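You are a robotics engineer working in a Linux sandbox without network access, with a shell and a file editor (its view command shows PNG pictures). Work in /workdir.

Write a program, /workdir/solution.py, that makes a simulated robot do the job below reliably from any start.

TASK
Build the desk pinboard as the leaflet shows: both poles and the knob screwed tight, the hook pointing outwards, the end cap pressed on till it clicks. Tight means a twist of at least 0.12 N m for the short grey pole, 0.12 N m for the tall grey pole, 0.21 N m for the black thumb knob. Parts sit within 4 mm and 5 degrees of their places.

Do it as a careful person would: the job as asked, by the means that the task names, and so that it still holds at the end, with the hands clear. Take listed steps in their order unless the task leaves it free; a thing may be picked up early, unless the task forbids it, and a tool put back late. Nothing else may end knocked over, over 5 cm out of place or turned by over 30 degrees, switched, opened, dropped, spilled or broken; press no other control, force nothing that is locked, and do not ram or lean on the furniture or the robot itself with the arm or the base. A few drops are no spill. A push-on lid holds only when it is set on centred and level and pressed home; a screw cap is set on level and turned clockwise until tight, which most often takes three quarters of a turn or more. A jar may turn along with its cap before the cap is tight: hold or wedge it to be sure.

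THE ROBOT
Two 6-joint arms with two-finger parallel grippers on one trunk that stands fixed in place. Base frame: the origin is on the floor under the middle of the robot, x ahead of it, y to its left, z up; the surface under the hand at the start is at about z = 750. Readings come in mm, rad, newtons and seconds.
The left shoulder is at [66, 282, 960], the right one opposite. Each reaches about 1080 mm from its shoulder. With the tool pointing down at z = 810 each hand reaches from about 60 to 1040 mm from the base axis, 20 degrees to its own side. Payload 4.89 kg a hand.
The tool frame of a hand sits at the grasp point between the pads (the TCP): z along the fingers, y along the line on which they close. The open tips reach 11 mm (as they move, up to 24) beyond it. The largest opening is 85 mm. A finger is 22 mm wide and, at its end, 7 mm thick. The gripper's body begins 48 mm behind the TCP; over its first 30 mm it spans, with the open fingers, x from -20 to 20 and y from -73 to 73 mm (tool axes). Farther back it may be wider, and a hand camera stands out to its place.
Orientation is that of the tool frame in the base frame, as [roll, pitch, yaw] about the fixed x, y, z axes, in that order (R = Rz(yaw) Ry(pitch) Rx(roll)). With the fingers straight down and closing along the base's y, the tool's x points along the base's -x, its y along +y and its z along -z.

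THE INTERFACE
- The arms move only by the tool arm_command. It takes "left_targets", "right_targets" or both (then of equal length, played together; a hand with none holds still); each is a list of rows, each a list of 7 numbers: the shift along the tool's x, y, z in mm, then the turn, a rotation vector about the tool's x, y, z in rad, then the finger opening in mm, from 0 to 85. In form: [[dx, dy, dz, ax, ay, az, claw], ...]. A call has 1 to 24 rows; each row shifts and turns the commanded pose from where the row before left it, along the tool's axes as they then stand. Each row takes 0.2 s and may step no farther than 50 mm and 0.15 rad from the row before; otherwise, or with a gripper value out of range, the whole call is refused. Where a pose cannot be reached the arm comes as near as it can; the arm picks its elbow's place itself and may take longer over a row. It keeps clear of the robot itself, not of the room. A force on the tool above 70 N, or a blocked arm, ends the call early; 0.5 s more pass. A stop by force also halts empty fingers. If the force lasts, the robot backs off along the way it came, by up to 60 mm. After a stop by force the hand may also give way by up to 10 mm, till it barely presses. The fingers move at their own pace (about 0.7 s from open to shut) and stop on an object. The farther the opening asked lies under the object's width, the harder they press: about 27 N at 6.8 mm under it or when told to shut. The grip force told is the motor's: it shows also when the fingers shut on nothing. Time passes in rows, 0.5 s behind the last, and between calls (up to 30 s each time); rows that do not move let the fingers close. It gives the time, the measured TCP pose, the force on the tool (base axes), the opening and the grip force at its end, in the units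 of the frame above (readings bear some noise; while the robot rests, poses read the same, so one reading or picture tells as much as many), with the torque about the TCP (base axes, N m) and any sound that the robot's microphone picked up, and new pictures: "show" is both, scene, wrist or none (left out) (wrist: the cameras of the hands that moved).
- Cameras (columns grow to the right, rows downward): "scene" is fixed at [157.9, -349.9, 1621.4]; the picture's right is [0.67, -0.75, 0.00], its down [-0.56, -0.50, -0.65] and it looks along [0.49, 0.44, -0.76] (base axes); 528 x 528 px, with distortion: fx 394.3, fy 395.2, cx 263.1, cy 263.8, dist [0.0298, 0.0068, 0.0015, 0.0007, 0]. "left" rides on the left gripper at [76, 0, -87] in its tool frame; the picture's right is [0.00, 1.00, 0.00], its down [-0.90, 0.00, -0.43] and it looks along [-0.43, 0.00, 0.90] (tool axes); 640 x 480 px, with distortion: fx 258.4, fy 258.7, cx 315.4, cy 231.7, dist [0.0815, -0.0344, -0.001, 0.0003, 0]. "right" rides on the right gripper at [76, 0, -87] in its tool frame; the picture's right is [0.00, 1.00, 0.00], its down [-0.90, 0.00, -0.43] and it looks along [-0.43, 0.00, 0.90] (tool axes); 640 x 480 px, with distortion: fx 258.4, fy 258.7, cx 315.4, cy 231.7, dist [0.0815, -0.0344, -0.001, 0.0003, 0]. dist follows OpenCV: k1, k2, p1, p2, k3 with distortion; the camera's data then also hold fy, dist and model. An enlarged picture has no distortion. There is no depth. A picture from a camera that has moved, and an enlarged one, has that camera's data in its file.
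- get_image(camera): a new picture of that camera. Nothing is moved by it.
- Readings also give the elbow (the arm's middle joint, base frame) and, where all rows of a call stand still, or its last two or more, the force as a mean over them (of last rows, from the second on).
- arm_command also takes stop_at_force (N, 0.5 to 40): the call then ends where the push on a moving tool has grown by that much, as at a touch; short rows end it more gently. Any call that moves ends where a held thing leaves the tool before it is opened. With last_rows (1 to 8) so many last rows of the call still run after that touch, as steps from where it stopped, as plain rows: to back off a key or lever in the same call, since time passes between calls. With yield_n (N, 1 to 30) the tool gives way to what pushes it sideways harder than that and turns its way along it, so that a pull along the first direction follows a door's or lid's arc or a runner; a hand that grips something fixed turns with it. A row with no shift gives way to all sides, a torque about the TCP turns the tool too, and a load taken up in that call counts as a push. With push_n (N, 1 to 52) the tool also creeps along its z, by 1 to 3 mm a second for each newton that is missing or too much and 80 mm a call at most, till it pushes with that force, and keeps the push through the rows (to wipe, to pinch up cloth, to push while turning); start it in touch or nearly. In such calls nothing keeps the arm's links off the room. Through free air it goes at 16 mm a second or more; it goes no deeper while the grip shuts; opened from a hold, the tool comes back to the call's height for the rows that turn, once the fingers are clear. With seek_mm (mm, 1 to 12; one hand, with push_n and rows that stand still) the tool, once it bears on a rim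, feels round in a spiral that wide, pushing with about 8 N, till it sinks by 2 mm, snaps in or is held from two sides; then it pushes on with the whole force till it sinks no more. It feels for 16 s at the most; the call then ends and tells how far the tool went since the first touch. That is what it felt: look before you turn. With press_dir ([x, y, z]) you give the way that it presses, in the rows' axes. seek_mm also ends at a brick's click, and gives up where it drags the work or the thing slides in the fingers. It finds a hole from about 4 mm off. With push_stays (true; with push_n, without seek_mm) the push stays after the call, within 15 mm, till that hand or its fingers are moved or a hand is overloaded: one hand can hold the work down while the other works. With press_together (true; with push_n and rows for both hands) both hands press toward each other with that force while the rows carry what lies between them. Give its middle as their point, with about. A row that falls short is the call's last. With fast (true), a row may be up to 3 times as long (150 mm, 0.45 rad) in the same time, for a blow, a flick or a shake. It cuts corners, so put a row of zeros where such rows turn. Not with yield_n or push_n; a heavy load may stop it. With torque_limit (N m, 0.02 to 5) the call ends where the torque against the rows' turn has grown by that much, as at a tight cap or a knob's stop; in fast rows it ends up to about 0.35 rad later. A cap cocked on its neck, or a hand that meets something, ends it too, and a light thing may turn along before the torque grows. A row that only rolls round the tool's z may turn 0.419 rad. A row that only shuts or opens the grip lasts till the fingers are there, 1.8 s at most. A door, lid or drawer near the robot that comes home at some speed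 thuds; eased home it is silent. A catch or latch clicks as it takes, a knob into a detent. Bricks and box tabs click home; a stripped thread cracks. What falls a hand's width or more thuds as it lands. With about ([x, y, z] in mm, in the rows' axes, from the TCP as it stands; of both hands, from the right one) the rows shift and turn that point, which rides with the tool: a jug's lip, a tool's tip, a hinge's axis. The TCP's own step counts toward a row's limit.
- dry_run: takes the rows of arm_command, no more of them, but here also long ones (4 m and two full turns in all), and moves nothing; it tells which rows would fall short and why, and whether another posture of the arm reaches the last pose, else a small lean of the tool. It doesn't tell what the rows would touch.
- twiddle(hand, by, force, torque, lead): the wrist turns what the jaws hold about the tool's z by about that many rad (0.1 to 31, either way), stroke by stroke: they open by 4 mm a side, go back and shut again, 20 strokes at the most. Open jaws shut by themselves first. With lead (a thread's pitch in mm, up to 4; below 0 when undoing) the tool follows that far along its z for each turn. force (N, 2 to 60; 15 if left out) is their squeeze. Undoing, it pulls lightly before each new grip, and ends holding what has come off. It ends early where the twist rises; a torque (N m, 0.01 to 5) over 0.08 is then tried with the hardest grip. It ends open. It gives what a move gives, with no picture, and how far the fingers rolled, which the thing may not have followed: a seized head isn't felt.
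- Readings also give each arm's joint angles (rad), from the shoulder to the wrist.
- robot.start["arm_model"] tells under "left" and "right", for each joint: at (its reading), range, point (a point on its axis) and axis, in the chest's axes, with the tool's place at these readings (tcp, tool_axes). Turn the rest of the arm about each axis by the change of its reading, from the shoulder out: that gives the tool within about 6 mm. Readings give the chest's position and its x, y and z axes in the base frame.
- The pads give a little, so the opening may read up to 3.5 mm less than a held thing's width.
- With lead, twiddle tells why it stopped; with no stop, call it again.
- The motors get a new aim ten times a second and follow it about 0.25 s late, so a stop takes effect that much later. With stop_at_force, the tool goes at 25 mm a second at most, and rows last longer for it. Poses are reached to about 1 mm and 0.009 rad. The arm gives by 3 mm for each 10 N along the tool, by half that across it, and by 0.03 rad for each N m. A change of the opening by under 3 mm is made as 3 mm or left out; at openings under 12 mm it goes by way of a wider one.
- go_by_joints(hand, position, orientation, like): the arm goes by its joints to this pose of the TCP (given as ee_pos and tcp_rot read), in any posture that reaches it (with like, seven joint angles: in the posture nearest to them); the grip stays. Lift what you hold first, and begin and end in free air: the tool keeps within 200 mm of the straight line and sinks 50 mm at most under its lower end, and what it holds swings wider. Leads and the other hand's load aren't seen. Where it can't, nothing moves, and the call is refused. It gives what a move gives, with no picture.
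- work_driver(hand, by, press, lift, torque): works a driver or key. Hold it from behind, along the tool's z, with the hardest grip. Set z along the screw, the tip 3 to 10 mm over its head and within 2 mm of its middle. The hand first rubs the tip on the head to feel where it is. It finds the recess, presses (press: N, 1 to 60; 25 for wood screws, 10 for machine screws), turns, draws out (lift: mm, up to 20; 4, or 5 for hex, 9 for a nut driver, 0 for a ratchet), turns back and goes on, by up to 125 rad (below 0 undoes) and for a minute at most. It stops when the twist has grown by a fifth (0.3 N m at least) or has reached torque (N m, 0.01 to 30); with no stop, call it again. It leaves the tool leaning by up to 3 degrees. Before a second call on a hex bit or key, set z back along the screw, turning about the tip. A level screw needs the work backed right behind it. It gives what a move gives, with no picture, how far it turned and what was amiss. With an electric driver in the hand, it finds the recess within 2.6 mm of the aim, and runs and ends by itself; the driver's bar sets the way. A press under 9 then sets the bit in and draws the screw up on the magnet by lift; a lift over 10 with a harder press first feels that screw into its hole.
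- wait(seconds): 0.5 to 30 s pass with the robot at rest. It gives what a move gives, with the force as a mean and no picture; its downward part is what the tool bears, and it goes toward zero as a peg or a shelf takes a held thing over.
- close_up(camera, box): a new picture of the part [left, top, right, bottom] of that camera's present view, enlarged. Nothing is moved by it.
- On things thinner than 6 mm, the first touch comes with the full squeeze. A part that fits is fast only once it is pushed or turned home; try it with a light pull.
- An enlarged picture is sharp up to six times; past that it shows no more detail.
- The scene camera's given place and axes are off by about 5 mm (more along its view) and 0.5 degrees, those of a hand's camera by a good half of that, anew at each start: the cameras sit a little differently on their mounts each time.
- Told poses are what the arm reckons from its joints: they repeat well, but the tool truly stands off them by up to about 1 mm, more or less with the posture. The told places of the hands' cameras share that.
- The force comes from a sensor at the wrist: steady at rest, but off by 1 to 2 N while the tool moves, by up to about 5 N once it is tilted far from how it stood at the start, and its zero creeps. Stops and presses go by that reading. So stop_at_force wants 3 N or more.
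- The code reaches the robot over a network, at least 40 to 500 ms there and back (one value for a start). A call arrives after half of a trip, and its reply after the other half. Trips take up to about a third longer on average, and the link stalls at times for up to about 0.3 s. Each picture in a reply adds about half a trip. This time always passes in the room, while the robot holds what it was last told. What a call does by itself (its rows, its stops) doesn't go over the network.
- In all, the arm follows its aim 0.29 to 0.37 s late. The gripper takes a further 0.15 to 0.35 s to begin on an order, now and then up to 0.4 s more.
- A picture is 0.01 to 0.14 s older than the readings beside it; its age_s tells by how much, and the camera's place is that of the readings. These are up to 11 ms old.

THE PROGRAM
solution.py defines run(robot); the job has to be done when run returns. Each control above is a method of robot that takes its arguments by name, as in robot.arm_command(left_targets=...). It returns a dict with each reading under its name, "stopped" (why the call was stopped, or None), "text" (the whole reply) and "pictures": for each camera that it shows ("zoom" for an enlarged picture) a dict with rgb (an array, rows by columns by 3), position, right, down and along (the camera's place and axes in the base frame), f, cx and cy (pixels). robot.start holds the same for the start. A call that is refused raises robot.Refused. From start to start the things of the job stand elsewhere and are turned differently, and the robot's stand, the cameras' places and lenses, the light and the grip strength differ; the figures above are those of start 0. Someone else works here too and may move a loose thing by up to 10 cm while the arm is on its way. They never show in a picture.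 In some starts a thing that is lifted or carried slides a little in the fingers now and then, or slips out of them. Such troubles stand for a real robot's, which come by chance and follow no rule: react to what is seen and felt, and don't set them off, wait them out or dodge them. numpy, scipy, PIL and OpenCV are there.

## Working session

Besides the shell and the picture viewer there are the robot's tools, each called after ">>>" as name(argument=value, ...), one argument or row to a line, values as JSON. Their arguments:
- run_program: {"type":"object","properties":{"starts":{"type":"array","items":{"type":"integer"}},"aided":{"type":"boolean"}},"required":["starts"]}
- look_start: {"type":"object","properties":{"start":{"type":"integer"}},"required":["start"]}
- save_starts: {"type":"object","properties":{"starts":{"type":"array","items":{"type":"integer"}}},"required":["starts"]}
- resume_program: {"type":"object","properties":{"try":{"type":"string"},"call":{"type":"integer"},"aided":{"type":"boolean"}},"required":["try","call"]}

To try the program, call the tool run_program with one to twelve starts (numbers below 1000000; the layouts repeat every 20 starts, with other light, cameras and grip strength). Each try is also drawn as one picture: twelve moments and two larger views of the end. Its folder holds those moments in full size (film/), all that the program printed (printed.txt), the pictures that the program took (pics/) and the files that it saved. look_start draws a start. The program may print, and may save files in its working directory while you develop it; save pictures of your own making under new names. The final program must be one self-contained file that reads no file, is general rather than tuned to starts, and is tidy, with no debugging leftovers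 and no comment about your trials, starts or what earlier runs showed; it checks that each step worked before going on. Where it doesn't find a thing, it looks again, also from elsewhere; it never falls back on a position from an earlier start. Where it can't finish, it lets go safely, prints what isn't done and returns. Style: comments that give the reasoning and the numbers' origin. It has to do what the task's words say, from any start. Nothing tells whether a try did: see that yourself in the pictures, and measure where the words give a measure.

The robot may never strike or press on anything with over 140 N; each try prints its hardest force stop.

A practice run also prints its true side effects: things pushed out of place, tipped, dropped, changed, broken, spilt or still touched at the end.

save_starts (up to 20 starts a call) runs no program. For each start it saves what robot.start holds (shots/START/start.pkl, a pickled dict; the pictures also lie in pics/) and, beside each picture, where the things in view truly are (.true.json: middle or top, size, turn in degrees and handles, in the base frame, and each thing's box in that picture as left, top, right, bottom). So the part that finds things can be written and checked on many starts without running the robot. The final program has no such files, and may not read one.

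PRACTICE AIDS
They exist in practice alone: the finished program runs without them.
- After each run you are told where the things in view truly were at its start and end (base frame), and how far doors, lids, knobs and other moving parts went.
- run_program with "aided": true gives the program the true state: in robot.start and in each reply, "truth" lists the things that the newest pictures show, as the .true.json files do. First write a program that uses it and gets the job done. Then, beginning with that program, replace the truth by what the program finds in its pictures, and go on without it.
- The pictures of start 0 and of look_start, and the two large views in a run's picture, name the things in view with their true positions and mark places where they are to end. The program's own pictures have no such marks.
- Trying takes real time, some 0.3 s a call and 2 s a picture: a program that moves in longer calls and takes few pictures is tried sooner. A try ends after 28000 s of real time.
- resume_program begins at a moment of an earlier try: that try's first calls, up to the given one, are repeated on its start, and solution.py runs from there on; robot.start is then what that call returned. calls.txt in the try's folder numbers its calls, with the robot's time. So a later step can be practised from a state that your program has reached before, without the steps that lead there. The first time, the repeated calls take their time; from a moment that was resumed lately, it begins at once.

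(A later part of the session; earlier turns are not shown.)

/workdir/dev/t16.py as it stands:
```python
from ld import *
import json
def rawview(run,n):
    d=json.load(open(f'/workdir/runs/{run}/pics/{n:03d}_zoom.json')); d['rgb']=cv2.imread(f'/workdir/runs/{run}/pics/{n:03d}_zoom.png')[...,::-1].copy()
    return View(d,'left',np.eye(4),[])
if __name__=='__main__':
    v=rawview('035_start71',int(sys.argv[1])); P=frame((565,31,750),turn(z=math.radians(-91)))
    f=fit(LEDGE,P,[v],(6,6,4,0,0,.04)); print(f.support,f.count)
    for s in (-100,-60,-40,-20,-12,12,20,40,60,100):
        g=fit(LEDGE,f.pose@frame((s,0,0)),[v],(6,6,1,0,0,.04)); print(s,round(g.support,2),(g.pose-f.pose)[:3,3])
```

```bash
cd /workdir && cat src/62_witness.py src/65_fork.py
```

```text
# ======================================================================================
# One hand's camera watches what the other hand does
# ======================================================================================

class Witness:
    """Measures a part against the rims on the board, from two sides.

    Part and board are seen in the same pictures, so the errors of arms and cameras cancel.
    keep_clear: bodies that the arm has to leave room for.
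    """

    def __init__(self, desk, arm, part, rims, keep_clear=()):
        self.desk, self.arm, self.part, self.rims = desk, arm, part, rims
        self.lookouts = self.choose_lookouts(desk.obstacles(arm) + list(keep_clear))

    def choose_lookouts(self, bodies):
        desk, arm, other = self.desk, self.arm, self.desk.other(self.arm)
        points = (self.rims[:, None] + Box((-9, 9), (-9, 9), (2, 12)).skin(20)).reshape(-1, 3)
        middle, surroundings = points.mean(0), np.vstack([cube(rim, 35) for rim in self.rims])
        screens = desk.bodies(*([] if other.part else [self.part])) + other.bodies(other.aim)
        options = []
        for bearing, dip, distance in product(np.radians(range(-135, 136, 15)), (0.5, 0.75, 1.05),
                                              (260, 340, 450, 600)):
            pose = arm.facing(middle, bearing, dip, distance)
            cost = 0.3 * strain(arm, pose) + 0.5 * dip + distance / 900
            if (cost < math.inf and arm.frames(pose, surroundings)
                    and clearance(arm, pose, arm.opening, bodies, 40.0).min() >= 30):
                eye = (pose @ arm.camera)[:3, 3]
                cost += 4 * hidden(points, eye, screens + [(pose, gripper(arm.opening))]).mean()
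                options.append((cost, unit(middle - eye), pose))
        while len(options) > 1:
            pair = min(combinations(options, 2), key=lambda pair: (
                pair[0][0] + pair[1][0] + 2 * (pair[0][1] @ pair[1][1]) ** 2))
            poses = self.nearest_first([option[2] for option in pair])
            barred = next((end for start, end in zip([arm.aim] + poses, poses)
                           if desk.way(arm, start, end) is None), None)
            if barred is None:
                return poses
            options = [option for option in options if option[2] is not barred]
        raise Setback("there is no room to look")

    def nearest_first(self, poses):
        return sorted(poses, key=lambda pose: np.linalg.norm(pose - self.arm.aim))

    def portraits(self):
        """Views of a loose part from both lookouts; of a pole, also of each end."""
        desk, part, views = self.desk, self.part, []
        spots = [(part.middle, part.size.max() / 2 + 15)]
        spots += [(z * UP, 30) for z in (0, part.size[2]) if part.solids in POLES]
        for pose in self.lookouts:
            desk.go(self.arm, pose)
            views += [desk.view(self.arm, cube(apply(part.pose, point), reach)) for point, reach in spots]
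        return views

    def sight(self, rounds, spread, about=None):
        """The part's pose as both lookouts show it, well within the spread of one of the guesses.

        rounds: lists of guesses; a further one is tried only if none so far fits well.
        """
        desk, arm, part, views = self.desk, self.arm, self.part, []
        for pose in self.nearest_first(self.lookouts):
            desk.go(arm, pose)
            whole = desk.view(arm, apply(desk.base.pose, desk.board().hull.skin(40)))
            close = [desk.view(arm, cube(rim, 35)) for rim in self.rims]
            back = desk.base.pose @ inverse(desk.fit_board(part, [whole] + close, self.rims))
            views += [view.moved(back) for view in close + [desk.view(arm, apply(part.pose, part.hull.skin(40)))]]
        # In a grip the panel is as much thinner, rings and all, as the fingers have closed.
        holder = desk.other(arm)
        squash = np.diag([1, min(holder.width / 12, 1) if holder.part and part.solids is PANEL else 1, 1, 1])
        fits = []
        for guesses in rounds:
            fits += [desk.fit(part.solids, guess @ squash, views, [part], np.divide(spread, 3), spread, about=about)
                     for guess in guesses]
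            found = max(fits, key=lambda found: found.evidence)
            if found.support > SEEN + 0.1:
                break
        if found.support < 0.45:
            raise Setback(f"the {part.name} is not seen where it should be")
        return found.pose @ inverse(squash)


# ======================================================================================
# The panel takes both hands
# ======================================================================================

class Fork:
    """Lowers the panel on to the poles without squeezing it.

    A grip squashes the felt panel, rings and all, and then they don't go over the poles.
    So the other hand's open fingers carry it from below, like a fork, while the hand that
    brought it only keeps it upright. Its own weight takes it down, so nothing can be forced.
    """

    LOWEST = 38.0   # the fork stays over the ledge's tray

    def __init__(self, desk, guide, panel, goal):
        self.desk, self.guide, self.arm, self.panel, self.goal = desk, guide, desk.other(guide), panel, goal
        self.shift = np.zeros(3)                   # of both hands, in the pinboard's frame
        self.height = panel.gates[0].height - 1    # of the panel over its place
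        self.top = None                            # the guide's pose, if the panel were at its place

    def pose(self, height):
        """The fork under the panel at this height. It comes from the robot's side, and tips
        as it sinks, to keep its camera and wrist over the things on the desk."""
        ahead = self.goal[:3, 1] * np.sign(self.goal[0, 1])
        pitch = np.interp(height, (self.LOWEST, 186), (0.7, 0.1))
        axes = turn(z=math.atan2(ahead[1], ahead[0])) @ turn(y=pitch - math.pi / 2) @ DOWN
        # The panel's near edge lies on the fingers' sides, 15 mm from their tips.
        edge = apply(self.goal, (-6, 0, height)) - 5 * ahead
        return frame(edge - axes @ [-11, 0, tip_reach(85) - 15], axes)

    def cost(self, grip):
        """How tight the fork's way is, with the guide in this grip."""
        bodies = self.desk.bodies(self.panel) + self.desk.walls
        return max(crowding(self.arm, [self.pose(height), self.pose(height) @ frame((0, 0, -60))], 85,
                            bodies + self.guide.bodies(raised(self.goal @ grip, height), 10))
                   for height in np.linspace(self.height, self.LOWEST, 7))

    def ride(self, height, step=3.0, wiggle=0.0):
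        """Take both hands to this height. The wiggle goes to and fro, since a circling
        one would walk the panel round the first pole."""
        beats = [(1, 0), (1, 0), (-1, 0), (-1, 0), (0, 0), (0, 1), (0, 1), (0, -1), (0, -1), (0, 0)]
        heights = np.linspace(self.height, height, math.ceil(abs(height - self.height) / step) + 2)[1:]
        shifts = [self.shift + [*(wiggle * np.array(beats[k % 10])), 0] for k in range(len(heights) - 1)]
        rows = [(self.goal[:3, :3] @ shift, h) for shift, h in zip(shifts + [self.shift], heights)]
        for first in range(0, len(rows), 24):
            chunk = rows[first:first + 24]
            reply = self.desk.robot.arm_command(
                **self.guide.rows([shifted(self.top, shift + h * UP) for shift, h in chunk]),
                **self.arm.rows([shifted(self.pose(h), shift) for shift, h in chunk]), stop_at_force=15)
            for arm in (self.guide, self.arm):
                arm.read(reply)
                if reply["stopped"]:
                    arm.aim = arm.pose
            self.height = (self.guide.aim - self.top)[2, 3]
            if reply["stopped"]:
                raise Setback("a hand met something while lowering the panel")

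    def rings(self, spread):
        """Where the fork's camera sees the two lower rings, from where they should be."""
        desk, guess = self.desk, raised(self.goal, self.height)
        view = desk.view(self.arm, apply(guess, self.panel.hull.skin(40)))
        self.panel.pose = guess
        rings = np.array([(STUD, 0, 0), (-STUD, 0, 0)])
        view = view.moved(desk.base.pose @ inverse(desk.fit_board(self.panel, [view], apply(guess, rings))))
        found = desk.fit(PANEL, guess, [view], [self.panel], spread, about=guess @ frame((STUD, 0, 0)))
        return apply(inverse(guess) @ found.pose, rings) - rings, found.support

    def pass_gate(self, gate):
        """Take one of the four rings over its pole's end, and look whether the panel has followed."""
        first, second = self.panel.gates[:2]
        for wiggle in (0.5, 1.0, 1.5, 2.0, 2.5):
            self.ride(min(gate.height + 4, first.height - 1 + 5 * (wiggle > 0.5)))
            # On one pole alone the panel can swing. Shifting its middle swings the far ring twice as much.
            for _ in range(3 if gate is second else 0):
                (_, off), support = self.rings((0.6, 0.6, 2, 0.02, 0.01, 0.05))
                if support < SEEN or abs(off[1]) < 1:
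                    break
                self.shift[1] -= np.clip(0.55 * off[1], -3, 3)
                self.ride(self.height)
            depth = min(13, gate.height - self.LOWEST)
            self.ride(gate.height - depth, 0.5, wiggle)
            off, support = self.rings((1, 1, 12, 0.01, 0.06, 0.01))
            if support > SEEN and off[:, 2].max() < max(depth / 2, 3.5):
                return
        raise Setback("a ring of the panel does not go over its pole")

    def leave(self):
        self.arm.move(self.arm.aim @ frame((0, 0, -60)), 5)
        self.arm.touching = False

    def lower(self):
        guide, arm, start = self.guide, self.arm, self.height
        guide.feel_down(guide.height(self.goal) - start - 2.5)
        guide.check_hold()
        under = raised(self.pose(start), -12)
        self.desk.go(arm, under @ frame((0, 0, -45)))
        arm.touching = True
        arm.move(under, 10)
        arm.move(self.pose(start), 3)
        guide.grip(12.5)
        guide.part, self.top = None, raised(guide.aim, -start)
        try:
            for gate in self.panel.gates:
                self.pass_gate(gate)
        except Setback:   # hand the panel back to the guide, for a new start
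            with suppress(Setback):
                self.ride(start + 3)
            guide.grip(0)
            guide.part = self.panel
            self.leave()
            raise
        # For the rest of the way a touch of the pads (about 1.5 N) takes over.
        guide.grip(16)
        guide.grip(11.2)
        self.leave()
        guide.feel_down(self.height + 3)
        guide.grip(24)
        self.panel.pose = self.goal
```

```bash
cd /workdir && cat src/70_build.py
```

```text
# ======================================================================================
# The job
# ======================================================================================

# The holes have 0.6 to 1 mm of play. Where three tries at the measured place fail, the
# next ones go round it.
PECKS = [(0, 0)] * 3 + [(radius * math.cos(2.4 * k), radius * math.sin(2.4 * k))
                        for k, radius in enumerate(np.linspace(0.6, 1.6, 5))]

LEEWAY = 10.0   # when a part is put down, a leaning pad may reach the desk this much before it

Choice = namedtuple("Choice", "arm width grip pose goal")


class Job(Desk):
    def __init__(self, robot):
        super().__init__(robot)
        self.surveyor = Surveyor(self)
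        self.taken_from = None    # where the part in hand lay
        self.keep_hold = False    # whether it stays in hand after a setback, for one more try

    # ---- taking a part ----

    def best_grip(self, part, goals, bodies):
        """The arm, the grip, the part's turn and the goal that suit both ends of its way."""
        choices, starts = {}, [part.pose @ spin for spin in part.spins]

        def cost(option):
            arm, width, grip = option
            points = apply(grip, hand_balls(round(width) + 4)[0])
            if min(solid.distance(points).min() for solid in part.solids) < 0.5:
                return math.inf
            put, end = handiest(arm, goals, grip, part.over, width + 12, bodies[arm])
            if end is None:
                return math.inf
            take, pose = handiest(arm, starts, grip, HOVER, part.wide(width), bodies[arm])
            if pose is not None and part.solids is PANEL:
                put += min(Fork(self, arm, part, end).cost(grip), 5)
            choices[id(option)] = Choice(arm, width, grip, pose, end)
            return take + put

        options = [(price, (arm, width, grip)) for price, width, grip in part.grips() for arm in self.arms]
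        return choices.get(id(cheapest(options, cost)[1]))

    def choose(self, part, goals=None):
        """The best grip for which the ways to the part and on to one of the goals (its place on
        the board, if left out) are clear; None if none is."""
        goals = part.fitting(self.goal(part)) if goals is None else goals
        bodies = {arm: self.obstacles(arm, part) for arm in self.arms}
        for _ in range(6):
            choice = self.best_grip(part, goals, bodies)
            if choice is None:
                return None
            arm, width, grip, pose, end = choice
            first, last = raised(pose @ grip, HOVER), raised(end @ grip, part.over)
            load = apply(inverse(grip), skin(part.solids, 12))
            if not clear_way(arm, arm.home, first, part.wide(width), bodies[arm]):
                arm.refused.append(first)
            elif not clear_way(arm, first, last, width, bodies[arm], load):
                arm.refused += [first, last]
            else:
                return choice
        return None

    def take(self, part, goals=None):
        """Grip a part so that it can be brought to one of the goals, and lift it."""
        for _ in range(4):
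            choice = self.choose(part, goals)
            if choice is None:
                raise Setback(f"no grip on the {part.name} is in reach and clear of the room")
            arm, width, grip, part.pose, _ = choice
            self.travel(arm, raised(part.pose @ grip, HOVER), part.wide(width))
            self.measure_loose(arm, part)
            if np.linalg.norm((part.pose - choice.pose)[:3] * [30, 30, 30, 1]) < 7:
                break
        else:
            raise Setback(f"the {part.name} does not stay where it was seen")
        self.close_round(arm, part.pose @ grip, width, part)
        if part.solids is LEDGE:   # if it was moved since the last look, it may still lie between the fingers
            self.measure_loose(arm, part)
        # Closing has drawn the part to the middle between the pads.
        arm.part, arm.in_hand, arm.held = part, inverse(arm.pose) @ part.pose, arm.width
        arm.in_hand[1, 3] = inverse(grip)[1, 3]
        self.taken_from, self.keep_hold = part.pose, goals is None
        if self.on_board(part):
            self.withdraw(arm)
        else:
            arm.lift(HOVER, 12)
        arm.check_hold()
        return arm

    def close_round(self, arm, pose, width, part):
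        """Feel the way down to this pose and shut the fingers, which have to stop at this width."""
        arm.move(raised(pose, HOVER - 10))
        if arm.feel_down(HOVER - 10, 5):
            if (arm.aim - pose)[2, 3] > 3:
                raise Setback(f"the fingers met something on their way to the {part.name}")
            arm.lift(1)
        arm.grip(0)
        if abs(arm.width - width) > 4:
            arm.grip(part.wide(width))
            raise Setback(f"the fingers did not close on the {part.name}")

    def bring(self, arm, goals, height):
        """Carry the held part over the goal that suits the arm best, and return that goal."""
        part, grip = arm.part, inverse(arm.in_hand)
        _, goal = handiest(arm, goals, grip, height, arm.width + 12, self.obstacles(arm))
        if goal is None:
            raise Setback(f"the {part.name} cannot be brought there as it is held")
        self.travel(arm, raised(goal @ grip, height))
        return goal

    def let_go(self, arm):
        arm.check_hold()
        arm.part.pose, arm.part = arm.pose @ arm.in_hand, None
        arm.grip(arm.width + 12)

    def put_down(self, arm, spots):
        self.bring(arm, spots, HOVER)
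        arm.feel_down(HOVER + LEEWAY + 3)
        self.let_go(arm)
        self.withdraw(arm)
        self.park(arm)

    def put_back(self):
        for arm in self.arms:
            if arm.part:
                self.put_down(arm, [raised(self.taken_from, LEEWAY)])

    # ---- getting parts to where they can be gripped well ----

    def relocate(self, part, turns, helps):
        """Move a part to open ground, turned in one of these ways, if helps() would hold then;
        and look how it has come to rest. Returns whether it was moved."""
        here = part.pose
        for spots in self.surveyor.free_spots(part, turns):
            choice = self.choose(part, [raised(spot, LEEWAY) for spot in spots]) if spots else None
            if choice is None:
                continue
            part.pose = raised(choice.goal, -LEEWAY)
            helpful, part.pose = helps(), here
            if helpful:
                goals = part.fitting(choice.goal)
                self.put_down(self.take(part, goals), goals)
                if not self.surveyor.examine(part, [raised(part.pose, TABLE - part.lowest(part.pose))]):
                    raise Setback(f"the {part.name} is not where it was put down")
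                return True
        return False

    def stand_up(self, part):
        """Set a fallen part upright on open ground. A pole would not stand safely, so it goes
        to the board as it lies. Where the hand cannot lean far enough for that, the part is
        first laid with its top toward the robot."""
        is_pole, upright = part.solids in POLES, [turn(z=yaw) for yaw in ALL_ROUND[::2]]
        spins = ALL_ROUND[::2] if part.round else (-math.pi / 2, math.pi / 2)
        lying = [turn(z=yaw) @ turn(y=-math.pi / 2) @ turn(z=spin) for yaw in (0, -0.7, 0.7) for spin in spins]

        def can_go_on():
            here = [frame((*part.pose[:2, 3], TABLE + LEEWAY), axes) for axes in upright]
            return self.choose(part, None if is_pole or not part.fallen() else here)

        for _ in range(4):
            if not part.fallen() or is_pole and can_go_on():
                return
            if not any(self.relocate(part, turns, can_go_on) for turns in [upright, lying][is_pole:]):
                break
        raise Setback(f"the {part.name} cannot be stood up")

    def hemmed_in(self):
        """The parts that could not be fitted when their turn comes, with the earlier ones in the way."""
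        poses, result = [part.pose for part in self.parts], []
        for part in self.to_do():
            if self.choose(part) is None:
                result.append(part)
            part.pose = self.goal(part)
        for part, pose in zip(self.parts, poses):
            part.pose = pose
        return result

    def make_room(self):
        """Move such parts to open ground while that can still be done."""
        for part in self.to_do():
            self.stand_up(part)
        hemmed_in = self.hemmed_in()
        for part in hemmed_in:
            self.relocate(part, [pose[:3, :3] for pose in part.fitting(part.pose)],
                          lambda: set(self.hemmed_in()) <= set(hemmed_in) - {part})

    # ---- putting a part on ----

    def put_on(self, arm):
        """Bring the held part down on its place as far as it goes by itself, and let go."""
        part = arm.part
        goal = self.bring(arm, part.fitting(self.goal(part)), part.over)
        for peck in PECKS:
            witness = Witness(self, self.other(arm), part, part.rims(goal), arm.bodies(goal @ inverse(arm.in_hand), 10))
            self.line_up(arm, shifted(goal, (*peck, 0)), witness)
            arm.touching = True
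            if part.solids is PANEL:
                return Fork(self, arm, part, goal).lower()
            free = arm.weigh()
            if self.pass_rim(arm, goal, free):
                return self.lower(arm, goal, free)
            witness.arm.refused += witness.lookouts   # the next try is watched from elsewhere
            arm.touching = False
            arm.lift(part.over - arm.height(goal), 5)
            arm.check_hold()
        raise Setback(f"the {part.name} does not find its way over the rim")

    def line_up(self, arm, goal, witness):
        """Bring the held part's hole over its rim, and the part square to its place.

        The arm rounds its turns to 0.009 rad, which is 1.7 mm at the tall pole's foot. So
        the last correction is a mere shift, taken from pictures made after the last turn.
        """
        part = arm.part
        askew = np.clip(1.5 / part.size.max(), 0.007, 0.02)
        for last in (False, False, False, True):
            # A part that slides does so down the pads, or turns between them.
            rounds = [[raised(arm.pose @ frame(axes=turn(y=swing)) @ arm.in_hand, -drop) for drop in (0, 14, 28)]
                      for swing in (0, -0.22, 0.22)]
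            seen = witness.sight(rounds, (10, 4, 12, 0.02, 0.12, 0 if part.round else 0.03), arm.pose)
            arm.in_hand = inverse(arm.pose) @ seen
            square = np.linalg.norm(rotvec(seen[:3, :3].T @ goal[:3, :3])[:3 - part.round]) < askew
            if last or square and arm.height(goal) > part.over - 5:
                break
            arm.move(raised(goal, part.over) @ inverse(arm.in_hand), 5)
            arm.check_hold()
        miss = apply(goal, part.gates[0].point) - apply(seen, part.gates[0].point)
        arm.move(frame(arm.pose[:3, 3] + miss * [1, 1, 0], arm.aim[:3, :3]), 5)
        arm.check_hold()

    def pass_rim(self, arm, goal, free):
        """Feel the way past the rim in small steps; False if the part lands on it."""
        height = arm.part.gates[0].height
        if arm.feel_down(arm.height(goal) - height):
            return False
        while arm.height(goal) > height - 4:
            arm.follow([raised(arm.aim, -1.5)])
            force, torque = arm.weigh() - free
            if force[2] > 3 or np.linalg.norm(torque[:2]) > 0.25:
                return False
        return True

    def lower(self, arm, goal, free):
        """Go on down to the seat. Where the part rubs, give way: 0.15 mm to the newton."""
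        while arm.feel_down(arm.height(goal) + 2) and arm.height(goal) > arm.part.proud + 1.5:
            arm.check_hold()
            before = arm.height(goal)
            arm.lift(2)
            arm.move(shifted(arm.aim, 0.15 * (arm.weigh() - free)[0] * [1, 1, 0]))
            if arm.feel_down(4, 2) and arm.height(goal) > before - 0.7:
                break
        self.let_go(arm)

    # ---- making it fast ----

    def clear_hands(self):
        for arm in self.arms:
            self.withdraw(arm)
        self.park_both()

    def come_over(self, part, grips, opening):
        """Bring the hand that gets there best over a part on the board; returns it and its pose on the part."""
        self.clear_hands()
        at, options = raised(self.goal(part), part.proud / 2), []
        for arm, (price, grip) in product(self.arms, grips):
            cost, pose = handiest(arm, [at @ spin for spin in part.spins], grip, HOVER, opening,
                                  self.obstacles(arm, part))
            if pose is not None:
                options.append((price + cost, arm, pose, grip))
        if not options:
            raise Setback(f"no hand gets down on the {part.name}")
        _, arm, pose, grip = min(options, key=lambda option: option[0])
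        self.travel(arm, raised(pose @ grip, HOVER), opening)
        return arm, pose, grip

    def regrip(self, part):
        """Grip a pole or the knob on its stud, along the stud's axis."""
        hold = part.holds[0]
        arm, pose, grip = self.come_over(part, [(0, grip_pose(hold, 0))], part.wide(hold.width))
        found = self.measure(arm, part, pose, (3, 3, 3, 0.05, 0.05, 0))
        if found.support < 0.45:
            raise Setback(f"the {part.name} is not on its stud")
        self.close_round(arm, shifted(pose, (found.pose - pose)[:3, 3]) @ grip, hold.width, part)
        return arm

    def screw(self, arm, part):
        """Turn the part till it takes half as much again as the task asks for, twice in a row."""
        tight = 0
        for _ in range(8):
            reply = self.robot.twiddle(hand=arm.hand, by=31, force=15, torque=1.5 * part.twist, lead=1)
            arm.read(reply)
            arm.aim, arm.opening = arm.pose, arm.width
            stopped = reply["stopped"] or ""
            tight = tight + 1 if "rose to the torque" in stopped or "turns too hard" in stopped else 0
            if tight == 2 or stopped and not tight:
                break
        arm.grip(part.holds[0].width + 14)
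        if tight < 2:
            raise Setback(f"the {part.name} does not come tight")

    def fingertips_on(self, part):
        """Touch the middle of a part's top with shut fingers."""
        hold = Hold(0, 0, part.hull.high[2], 0, 0)
        grips = [(2 * abs(lean), grip_pose(hold._replace(heading=side), lean))
                 for lean in LEANS[:7] for side in ((0,) if part.round else (math.pi / 2, 0))]
        arm, _, _ = self.come_over(part, grips, 0)
        arm.touching = True
        arm.lift(20 - HOVER)
        if not arm.feel_down(32 + part.proud, 2):
            raise Setback(f"the {part.name} is not felt at its place")
        return arm

    def click(self, part):
        """Press the cap harder and harder till it is heard to snap home."""
        arm = self.fingertips_on(part)
        for push in (20, 35, 50):
            arm.follow([arm.aim] * 10, push_n=push, press_dir=[*map(float, -arm.aim[2, :3])])
            if self.snapped():
                break
        arm.lift(10, 5)
        if not self.snapped():
            raise Setback("the end cap does not click")

    def snapped(self):
        return any(arm.snapped for arm in self.arms)

    def inspect(self, part):
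        """Measure the part on the board. The task allows 4 mm and 5 degrees; what is screwed or
        pressed home has to be down to within 2.5 mm. A doubt is checked by the other camera."""
        goal = self.goal(part)
        for arm in sorted(self.arms, key=lambda arm: -arm.side * goal[1, 3]):
            self.clear_hands()
            part.pose = goal
            with suppress(Setback):
                witness = Witness(self, arm, part, part.rims(raised(goal, 5 - part.gates[0].height)))
                part.pose = witness.sight([[goal]], (4, 4, 15, 0.06, 0.06, 0 if part.round else 0.15))
                off = inverse(goal) @ part.pose
                # The hook droops by up to 7 degrees in its play, till the cap holds it down.
                turns = np.degrees(rotvec(off[:3, :3])) * [1, 0.5 if part.solids is HOOK else 1, 1]
                if (np.linalg.norm(off[:3, 3]) < 3.5 and off[2, 3] < (2.5 if part.proud else 3.5)
                        and np.linalg.norm(turns) < 4.5):
                    return arm
        raise Setback(f"the {part.name} does not sit at its place")

    def fit_on(self, part):
        """Do what is left to do for this part."""
        arm = next((arm for arm in self.arms if arm.part), None)
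        if arm is None and self.loose(part):
            for arm in self.arms:
                arm.snapped = False
            self.stand_up(part)
            arm = self.take(part)
        coaxial = False
        if arm:
            self.put_on(arm)
            off = arm.in_hand @ grip_pose(part.holds[0], 0)
            coaxial = off[2, 2] > 0.9997 and np.linalg.norm(arm.in_hand[:2, 3]) < 2 and abs(off[2, 3]) < 8
        if part.twist:
            self.screw(arm if coaxial else self.regrip(part), part)
        elif part.solids is CAP:
            self.click(part)
        elif part.solids is PANEL:   # friction may have kept it from sinking all the way
            self.fingertips_on(part)
        witness = self.inspect(part)
        self.built.append(part)
        if part.twist:   # screwing may turn the whole board a little
            board = self.board()
            view = self.view(witness, apply(board.pose, board.hull.skin(40)))
            found = self.fit(board.solids, board.pose, [view], [self.base] + self.built, (3, 3, 0, 0, 0, 0.01))
            if found.support > SEEN:
                self.move_board(found.pose)
        self.park(witness)

    def loose(self, part):
        """Whether the part has to be taken: it is not on the board, or hangs too high to be made fast."""
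        if not self.on_board(part):
            return True
        height = (part.pose - self.goal(part))[2, 3]
        return height > part.proud + 3 and part.solids is not PANEL or not part.round and abs(
            math.sin(heading(part.pose) - heading(self.base.pose))) > 0.07

    # ---- when a step fails ----

    def recover(self):
        """Bring both hands out and home, and find out how things stand now."""
        for arm in self.arms:
            arm.weigh()
            arm.aim = arm.pose
            if arm.part and abs(arm.width - arm.held) > 2:
                self.find_in_hand(arm)
            elif not arm.part and arm.width > arm.opening + 1:
                arm.grip(arm.width + 12)
            self.withdraw(arm)
        if not self.surveyor.calibrated:
            return
        if not self.keep_hold:
            self.put_back()
        self.keep_hold = False
        at_rest = [part for part in self.to_do() if part not in [arm.part for arm in self.arms]]
        for part in at_rest:   # one that was let go on the board may hang anyhow, or have dropped off
            part.astray |= part.pose is not None and self.on_board(part)
        self.surveyor.survey([self.base] + [part for part in at_rest if part.astray or part is self.to_do()[0]])

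    def find_in_hand(self, arm):
        """The fingers have closed further: the part is gone, or they have caught it higher up."""
        part = arm.part
        part.astray = True
        if arm.width > 3:
            pose = arm.pose @ arm.in_hand
            view = self.view(arm, apply(raised(pose, -20), part.hull.skin(40)))
            found = max((self.fit(part.solids, raised(pose, -drop), [view], [part], (6, 3, 6, 0.05, 0.15, 0),
                                  about=arm.pose) for drop in range(0, 51, 10)), key=lambda found: found.support)
            if found.support > 0.45:
                arm.in_hand, arm.held = inverse(arm.pose) @ found.pose, arm.width
                return
            arm.feel_down(arm.aim[2, 3] - TABLE - 30)
            arm.grip(arm.width + 12)
        arm.part = part.pose = None

    def persist(self, step, *arguments):
        """Try a step till it works, with a look at how things stand after each setback."""
        for attempt in range(6):
            try:
                if attempt:
                    self.recover()
                return step(*arguments)
            except (Setback, self.robot.Refused) as trouble:
                print(f"Setback: {trouble}")
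        raise Setback("it failed six times")

    def prepare(self):
        if self.top is None:
            self.surveyor.find_desk()
        if not self.surveyor.calibrated:
            self.surveyor.calibrate()
        self.surveyor.survey([self.base] + self.parts)

    def build(self):
        self.persist(self.prepare)
        for part in self.parts:
            if part.solids in (LEDGE, PANEL):
                self.persist(self.make_room)
            self.persist(self.fit_on, part)

    def finish(self):
        """Put back what a hand still holds, and take both hands clear."""
        for arm in self.arms:
            with suppress(Setback, self.robot.Refused):
                self.withdraw(arm)
                self.put_back()
            with suppress(Setback, self.robot.Refused):
                if arm.part:
                    arm.feel_down(arm.aim[2, 3] - TABLE)
                    self.let_go(arm)
                    self.withdraw(arm)
                self.park(arm)


def run(robot):
    job = Job(robot)
    try:
        job.build()
        print("The pinboard is built.")
    except Setback as trouble:
        print(f"Giving up, as {trouble}. Not done: " + ", ".join(part.name for part in job.to_do()))
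    finally:
        job.finish()
```

```bash
cd /workdir && cat dev/t17.py; echo ------; cat dev/trace.py; echo ------; cat dev/drop.py; echo -----; cat dev/sv.py; echo ----; cat dev/lg.sh; ls runs | tr '\n' ' '
```

```text
from t16 import *
from sd import FR
def first(run):
    n=int(run.split('start')[1]); job=Job(FR(n)); V=[]
    fs=sorted(glob.glob(f'/workdir/runs/{run}/pics/*_zoom.json'))[:2]
    for f,arm in zip(fs,job.arms):
        v=rawview(run,int(f.split('/')[-1][:3])); v.hand=arm.hand; o=job.other(arm)
        v.screens=[(frame((540,240*arm.side,1220),DOWN),gripper(85))]+o.bodies(frame((540,240*o.side,1220),DOWN)); V.append(v)
    return V,Scan(V,Box((300,1200),(-950,950),(TABLE,TABLE)),{},Box((600,850),(-600,550),(TABLE,TABLE)))
if __name__=='__main__':
    V,S=first(sys.argv[1]); t=S.desk_top(); print(t.low,t.high)
    b=cv2.resize(np.uint8(255*S.bare)[::-1,::-1],None,fx=2.6,fy=2.6)
    top=np.hstack([v.rgb[::-1,::-1,::-1] for v in V]); im=np.zeros((480+b.shape[0],1280,3),np.uint8); im[:480]=top; im[480:,:b.shape[1]]=b[...,None]
    cv2.imwrite('/workdir/pics/a.png',im)
------


# ---- dev tracing
import pickle,time,traceback,sys
LOG=open('log.txt','w')
np.set_printoptions(precision=2,suppress=True,linewidth=200)
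def log(*a): print(*a,file=LOG,flush=True)
_print=print
def print(*a,**k):
    _print(*a,**k)
    if 'file' not in k: log('PRINT',*a)
def ps(P): return 'None' if P is None else f"{P[:3,3].round(1)} r{np.degrees(rotvec(P[:3,:3]/np.linalg.norm(P[:3,:3],axis=0))).round(1)}"
N=[0]; JOB=[]; TAG=['start']; QUIET=[0]
def snap(tag,view,*bodies):
    im=view.rgb.copy()
    for pose,solids in bodies:
        for u,v in Edges(view,solids,pose,8).pixels: cv2.circle(im,(int(round(u*16)),int(round(v*16))),14,(255,0,0),-1,cv2.LINE_AA,4)
    N[0]+=1; cv2.imwrite(f'v{N[0]:03d}_{tag}.jpg',im[::-1,::-1,::-1],[1,80])
def st(a,tag):
    r=a.reply; extra=[l[:110] for l in r['text'].split('\n') if not l.startswith(('left_','right_','chest','t:','left j','right j','stopped'))]
    rel='rel '+ps(inverse(JOB[0].goal(a.part))@a.pose@a.in_hand) if a.part else ''
    log(f"    [{tag}] t{r['t']:.0f} p{a.pose[:3,3]} F{a.force} T{np.array(r[a.hand+'_ft_torque'])} w{a.width} {rel} {'STOP '+r['stopped'][:130] if r['stopped'] else ''} {extra or ''}")
def ser(solids): return [(type(s).__name__,s.__dict__) for s in solids]
def serv(v): return dict(png=cv2.imencode('.png',v.rgb)[1],hand=v.hand,f=v.f,centre=v.centre,told=v.told,pose=v.pose,screens=[(p,ser(s)) for p,s in v.screens])
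def hook(cls,name,after=None,before=None):
    f=getattr(cls,name)
    def g(self,*a,**k):
        if before: before(self,*a,**k)
        t=time.process_time(); r=f(self,*a,**k)
        if after: after(self,r,time.process_time()-t,*a,**k)
        return r
    setattr(cls,name,g)
def a_follow(s,r,dt,poses,**o):
    miss=np.linalg.norm((s.pose-poses[-1])[:3,3])
    if r or 'push_n' in o or miss>3.5 or 'heard' in s.reply['text']: st(s,f'{s.hand} n{len(poses)} {o} miss{miss:.1f}')
hook(Arm,'follow',a_follow)
hook(Arm,'grip',lambda s,r,dt,w:w==0 and st(s,'shut'))
hook(Arm,'weigh',lambda s,r,dt:s.part and log(f"    w {(inverse(JOB[0].goal(s.part))@s.pose@s.in_hand)[:3,3]} F{r[0]} T{r[1]}"))
hook(Arm,'read',lambda s,r,dt,reply:'fingers rolled' in reply['text'] and st(s,'twiddle'))
FITS=[]
def a_fit(s,f,dt,solids,guess,views,subjects,*spreads,about=None):
    fr=sys._getframe(2)
    while fr.f_code.co_name.startswith('<') or fr.f_code.co_name in('fitted','measure'): fr=fr.f_back
    who=fr.f_code.co_name
    if who=='refine': return
    if who=='fit_board': who='rough' if spreads[0][0]>2 else 'exact'
    rec=(s,f,who,solids,guess,[v.behind(s.bodies(*subjects)) for v in views],subjects,spreads,about)
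    if who in('sight','make_out','measure_loose'): FITS.append(rec)
    else: show_fit(*rec)
def show_fit(s,f,who,solids,guess,V,subjects,spreads,about):
    what='board' if subjects[0] is s.base or who=='exact' or len(solids)!=len(subjects[0].solids) or solids[0] is not subjects[0].solids[0] else 'part'
    tag=f"{TAG[0].replace(' ','')}_{who.replace('measure_','')}_{what}"
    d=inverse(about if about is not None else frame(guess[:3,3]))
    log(f'  fit v{N[0]+1} {tag} sup {f.support:.2f} n{f.count} shift',ps(d@f.pose@inverse(guess)@inverse(d)))
    if f.support<.55 or who=='make_out': pickle.dump(dict(solids=ser(solids),guess=guess,views=[serv(v) for v in V],spread=spreads[-1],about=about,fit=tuple(f),part=subjects[0].name,lead=subjects[0].pose,state=state(s)),open(f'f{N[0]+1:03d}_{tag}.pkl','wb'))
    for v in V[:0 if who=='rough' and f.support>.55 else None]: snap(tag,v,(f.pose,solids))
_sight=Witness.sight
def sight(s,*a):
    FITS.clear()
    try: return _sight(s,*a)
    finally:
        if len(FITS)>1: log('    guesses',*[f'{r[1].support:.2f}/{r[1].evidence:.0f}/z{(r[1].pose-FITS[0][4])[2,3]:.0f}' for r in FITS])
        if FITS: show_fit(*max(FITS,key=lambda r:r[1].evidence))
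Witness.sight=sight
_loose=Desk.measure_loose
def measure_loose(s,*a):
    FITS.clear()
    try: return _loose(s,*a)
    finally:
        if FITS: show_fit(*max(FITS,key=lambda r:r[1].evidence))
Desk.measure_loose=measure_loose
def tilt(P): return math.degrees(math.acos(np.clip(P[2,2],-1,1)))
def a_make(s,f,dt,part,views):
    show_fit(*next(r for r in FITS if r[1] is f))
    rival=max([r[1].evidence for r in FITS if r[1].pose[:3,2]@f.pose[:3,2]<.8]+[-99])
    mouth=[round(float(mouth_seen(part,r[1].pose,r[5])),2) for r in FITS if r[1] is f or r is FITS[-1]] if part.mouth else ''
    log(f'  MADE {part.name} lead {apply(part.pose,part.middle).round()} t{tilt(part.pose):.0f} -> {apply(f.pose,part.middle).round()} t{tilt(f.pose):.0f} sup {f.support:.2f} ev {f.evidence:.0f} rival {rival:.0f} mouth {mouth} sunk {s.sunk(part,f.pose)} ({dt:.0f}s)')
hook(Desk,'make_out',a_make,lambda *a:FITS.clear())
hook(Surveyor,'examine',lambda s,r,dt,part,leads:log('EXAMINED',part.name,r,ps(part.pose),'astray',part.astray))
DUMP=('knob','end cap')
hook(Desk,'fit',a_fit)
def state(job):
    return dict(things=[(t.pose,t.astray) for t in job.things],built=[p.name for p in job.built],top=ser([job.top]),hues=job.hues,walls=[(p,ser(s)) for p,s in job.walls],
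        arms=[dict(aim=a.aim,opening=a.opening,mount=a.mount,camera=a.camera,touching=a.touching,in_hand=a.in_hand,part=a.part and a.part.name,held=a.held) for a in job.arms])
def b_survey(s,desk,views,things):
    QUIET[0]=1; pickle.dump(dict(state(desk),views=[serv(v) for v in views]),open(f'survey{N[0]+1:03d}.pkl','wb')); s.old={t:t.pose for t in desk.things}
def a_survey(s,r,dt,desk,views,things):
    QUIET[0]=0
    log(f'SURVEY v{N[0]+1} {dt:.0f}s missing:',[t.name for t in things if t not in s.found+[desk.rest]],'; '.join(f'{t.name} {ps(t.pose)}' for t in s.found if t.astray or s.old[t] is not None and np.linalg.norm((t.pose-s.old[t])[:3,3])>8))
    for v in views: snap('survey',v,*[t.body for t in s.found])
hook(Survey,'__init__',a_survey,b_survey)
hook(Job,'__init__',lambda s,r,dt,robot:JOB.append(s))
hook(Surveyor,'find_desk',lambda s,r,dt:log('desk',s.desk.top.low,s.desk.top.high))
hook(Surveyor,'calibrate',lambda s,r,dt:log('cal',*[ps(a.mount) for a in s.desk.arms]))
def a_choose(s,r,dt,part,goals=None):
    if sys._getframe(2).f_code.co_name=='take':
        log(f'  choose {part.name}:',r and f'{r.arm.hand} w{r.width} grip {r.grip[:3,3].round()} lean {math.degrees(math.acos(min(1,-r.grip[2,2]))):.0f} roll {r.arm.roll(r.pose@r.grip):.2f} at {r.pose[:3,3].round()}',f'({dt:.1f}s)')
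hook(Job,'choose',a_choose)
hook(Job,'hemmed_in',lambda s,r,dt:log('hemmed',[p.name for p in r],f'{dt:.0f}s'))
hook(Job,'put_down',lambda s,r,dt,arm,spots:log('put down',ps(spots[0])))
hook(Witness,'choose_lookouts',lambda s,r,dt,b:log(f'  lookouts {s.arm.hand}',*[((P@s.arm.camera)[:3,3]-s.rims.mean(0)).round() for P in r],f'({dt:.1f}s)'))
hook(Witness,'sight',lambda s,r,dt,*a:log('  SIGHT' if s.desk.other(s.arm).part else '  INSPECT',s.part.name,ps(inverse(s.desk.goal(s.part))@r)))
hook(Fork,'rings',lambda s,r,dt,sp:log(f'  RINGS h{s.height:.0f} shift{s.shift[:2]}',r[0][0],r[0][1],f'{r[1]:.2f} w{s.guide.width}'))
def b_fit_on(s,part):
    TAG[0]=part.name; t=s.robot.wait(seconds=0.5)['t']; log('=====',part.name,f't{t:.0f}')
    f=f'state_{part.name.replace(" ","")}.pkl'
    if not __import__('os').path.exists(f): pickle.dump(dict(state(s),t=t),open(f,'wb'))
hook(Job,'fit_on',None,b_fit_on)
def b_stand(s,part):
    if part.fallen(): pickle.dump(state(s),open(f'stand{N[0]:03d}.pkl','wb')); log('STAND UP',part.name,f'stand{N[0]:03d}')
hook(Job,'stand_up',None,b_stand)
hook(Job,'relocate',lambda s,r,dt,part,turns,helps:log('relocate',part.name,len(turns),r,f'{dt:.0f}s'))
hook(Job,'regrip',None,lambda s,p:log('  REGRIP'))
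def a_build(s,r,dt):
    for p in s.parts[5:6]: s.built.remove(p); s.inspect(p); s.built.append(p)
hook(Job,'build',a_build)
hook(Job,'finish',None,lambda s:log('FINISH',f"t{s.arms[0].reply['t']:.0f} cpu{time.process_time():.0f}"))
------


# ---- dev: let go of parts on purpose, to practise the recovery
DROP=set(); SLIDE=set(); RNG=[]; ROWS=(3,24); NDROP=3
def plan_drops(s,r,dt,robot):
    RNG.append(np.random.default_rng(int(np.asarray(robot.start['pictures']['left']['rgb'],np.int64).sum())))
    names=list(RNG[0].permutation(['short pole','tall pole','spacer','hook','end cap','knob','cup','shelf']))
    DROP.update(names[:NDROP]); SLIDE.update([n for n in names[NDROP:] if n in('short pole','tall pole','spacer','cup')][:1]); log('PLAN drop',DROP,'slide',SLIDE)
hook(Job,'__init__',plan_drops)
_close=Job.close_round; SL=[0]
def close_round(s,arm,pose,width,part):
    if part.name in SLIDE and sys._getframe(1).f_code.co_name=='take' and not part.fallen():
        SLIDE.clear(); SL[0]=RNG[0].uniform(8,17); log(f'  FAKE SLIDE {SL[0]:.0f}'); pose=raised(pose,SL[0])
    return _close(s,arm,pose,width,part)
Job.close_round=close_round
def a_take(s,arm,dt,part,goals=None):
    arm.in_hand=inverse(arm.pose)@raised(arm.pose@arm.in_hand,SL[0]); SL[0]=0
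hook(Job,'take',a_take)
_rows=Arm.rows
def rows(self,poses):
    cmd=_rows(self,poses)
    if self.part and self.part.name in DROP and getattr(self,'count',None) is None:
        DROP.discard(self.part.name); self.count=int(RNG[0].integers(*ROWS)); log(f'  DROP {self.part.name} at row {self.count}')
    if not self.part: self.count=None
    for row in cmd[self.hand+'_targets']:
        if getattr(self,'count',None) is None: break
        self.count-=1
        if self.count<=0: row[6]=min(self.held+5,85.)
        if self.count==0: log('  DROPPED at',self.aim[:3,3].round())
    return cmd
Arm.rows=rows
_follow=Arm.follow
def follow(self,poses,**o):
    if getattr(self,'count',None) is None and not (self.part and self.part.name in DROP): return _follow(self,poses,**o)
    for k in range(0,len(poses),8):
        r=_follow(self,poses[k:k+8],**o)
        if self.count is not None and self.count<=0:
            self.count=None; self.robot.wait(seconds=1); _follow(self,[self.aim]*3); return 'the held thing left the tool'
        if r: return r
Arm.follow=follow
-----
# sv.py RUN IDX [names]  : replay a dumped survey, verbose for the named things
from ld import *
from sd import FR
import time,re
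def unview(v):
    o=object.__new__(View); o.rgb=cv2.imdecode(v['png'],-1); o.hand=v.get('hand') or ('left' if v['told'][1,3]>0 else 'right'); o.f=v['f']; o.centre=v['centre']; o.told=v['told']; o.pose=v['pose']; o.screens=[(p,unser(s)) for p,s in v['screens']]; o._slopes={}; return o
def world(run,f):
    S=pickle.load(open(f'/workdir/runs/{run}/{f}','rb')); job=Job(FR(int(run.split('start')[1].split('_')[0])))
    P={p.name:p for p in job.parts}
    for t,(pose,astray) in zip(job.things,S['things']): t.pose,t.astray=pose,astray
    job.built=[P[n] for n in S['built']]; job.top=unser(S['top'])[0]; job.hues=S.get('hues',{}); job.walls=[(p,unser(s)) for p,s in S['walls']]
    for a,d in zip(job.arms,S['arms']): a.__dict__.update(d); a.part=P.get(d['part']); a.pose=a.aim; a.width=a.held if a.part else a.opening
    return job,[unview(v) for v in S.get('views',[])]
if __name__=='__main__':
    job,V=world(sys.argv[1],f'survey{int(sys.argv[2]):03d}.pkl'); WANT=sys.argv[3].split(',') if len(sys.argv)>3 else []
    _r=Survey.refine; last={}
    def refine(s,t,g,u):
        f=_r(s,t,g,u)
        if t.name in WANT:
            judge=s.scan.judge(t); col=lambda P:judge(P[None],ring_points(t,raised(P,-750)))[0]
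            print('  ',t.name,g[:3,3].round(),round(math.degrees(heading(g))),f'col {col(g):.2f} -> ',ps(f.pose),f'{f.support:.2f} n{f.count} col {col(f.pose):.2f}'); last.setdefault(t,(f.pose,t.solids))
        return f
    Survey.refine=refine
    t0=time.time(); S=Survey(job,V,job.things); print('missing',[t.name for t in job.things if t not in S.found],f'{time.time()-t0:.0f}s')
    ims=[]
    for v in V:
        im=v.rgb.copy()
        for P,So in [t.body for t in S.found]: im=draw(v,So,P,im,(0,255,0))
        for t,(P,So) in last.items(): im=draw(v,So,P,im)
        ims.append(im)
    mont(ims,3,sc=.75)
----
#!/bin/sh
# lg.sh run [from-pattern [to-pattern]]
sed -n "/${2:-.}/,/${3:-NEVER}/p" /workdir/runs/$1/log.txt | sed -e 's/  */ /g; s/\[ /[/g; s/ \]/]/g; s/STOP stopped in row \([0-9]*\).*force on the tool changed.*/STOP\1/; s/{.stop_at_force.: /{/' | cut -c1-${W:-230}
002_start12 003_start12 004_start12 005_start0 005_start1 005_start2 005_start3 005_start4 005_start5 005_start6 005_start7 005_start8 005_start9 006_start12 007_start9 008_start9 009_start9 010_start13 010_start8 010_start9 011_start9 012_start0 012_start13 012_start4 012_start9 013_start0 013_start13 013_start4 013_start9 014_start13 014_start4 014_start9 015_start13 015_start5 015_start9 016_start13 017_start13 018_start13 018_start14 018_start5 018_start9 019_start0 019_start10 019_start13 019_start9 020_start9 021_start9 022_start9 023_start9 024_start9 025_start9 026_start10 026_start13 026_start5 026_start9 027_start30 027_start31 027_start32 027_start33 027_start34 027_start35 027_start36 027_start37 027_start38 027_start39 028_start0 028_start1 028_start11 028_start13 029_start1 029_start2 030_start1 031_start0 031_start2 031_start3 031_start4 031_start6 031_start8 032_start0 032_start10 032_start12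 032_start4 032_start5 032_start7 033_start41 033_start42 033_start43 033_start45 033_start46 033_start49 033_start53 033_start55 033_start56 033_start57 033_start58 033_start59 034_start60 034_start61 034_start62 034_start63 034_start64 034_start65 035_start66 035_start67 035_start68 035_start69 035_start70 035_start71 036_start73 036_start74 036_start75 036_start76 036_start77 036_start91 
```

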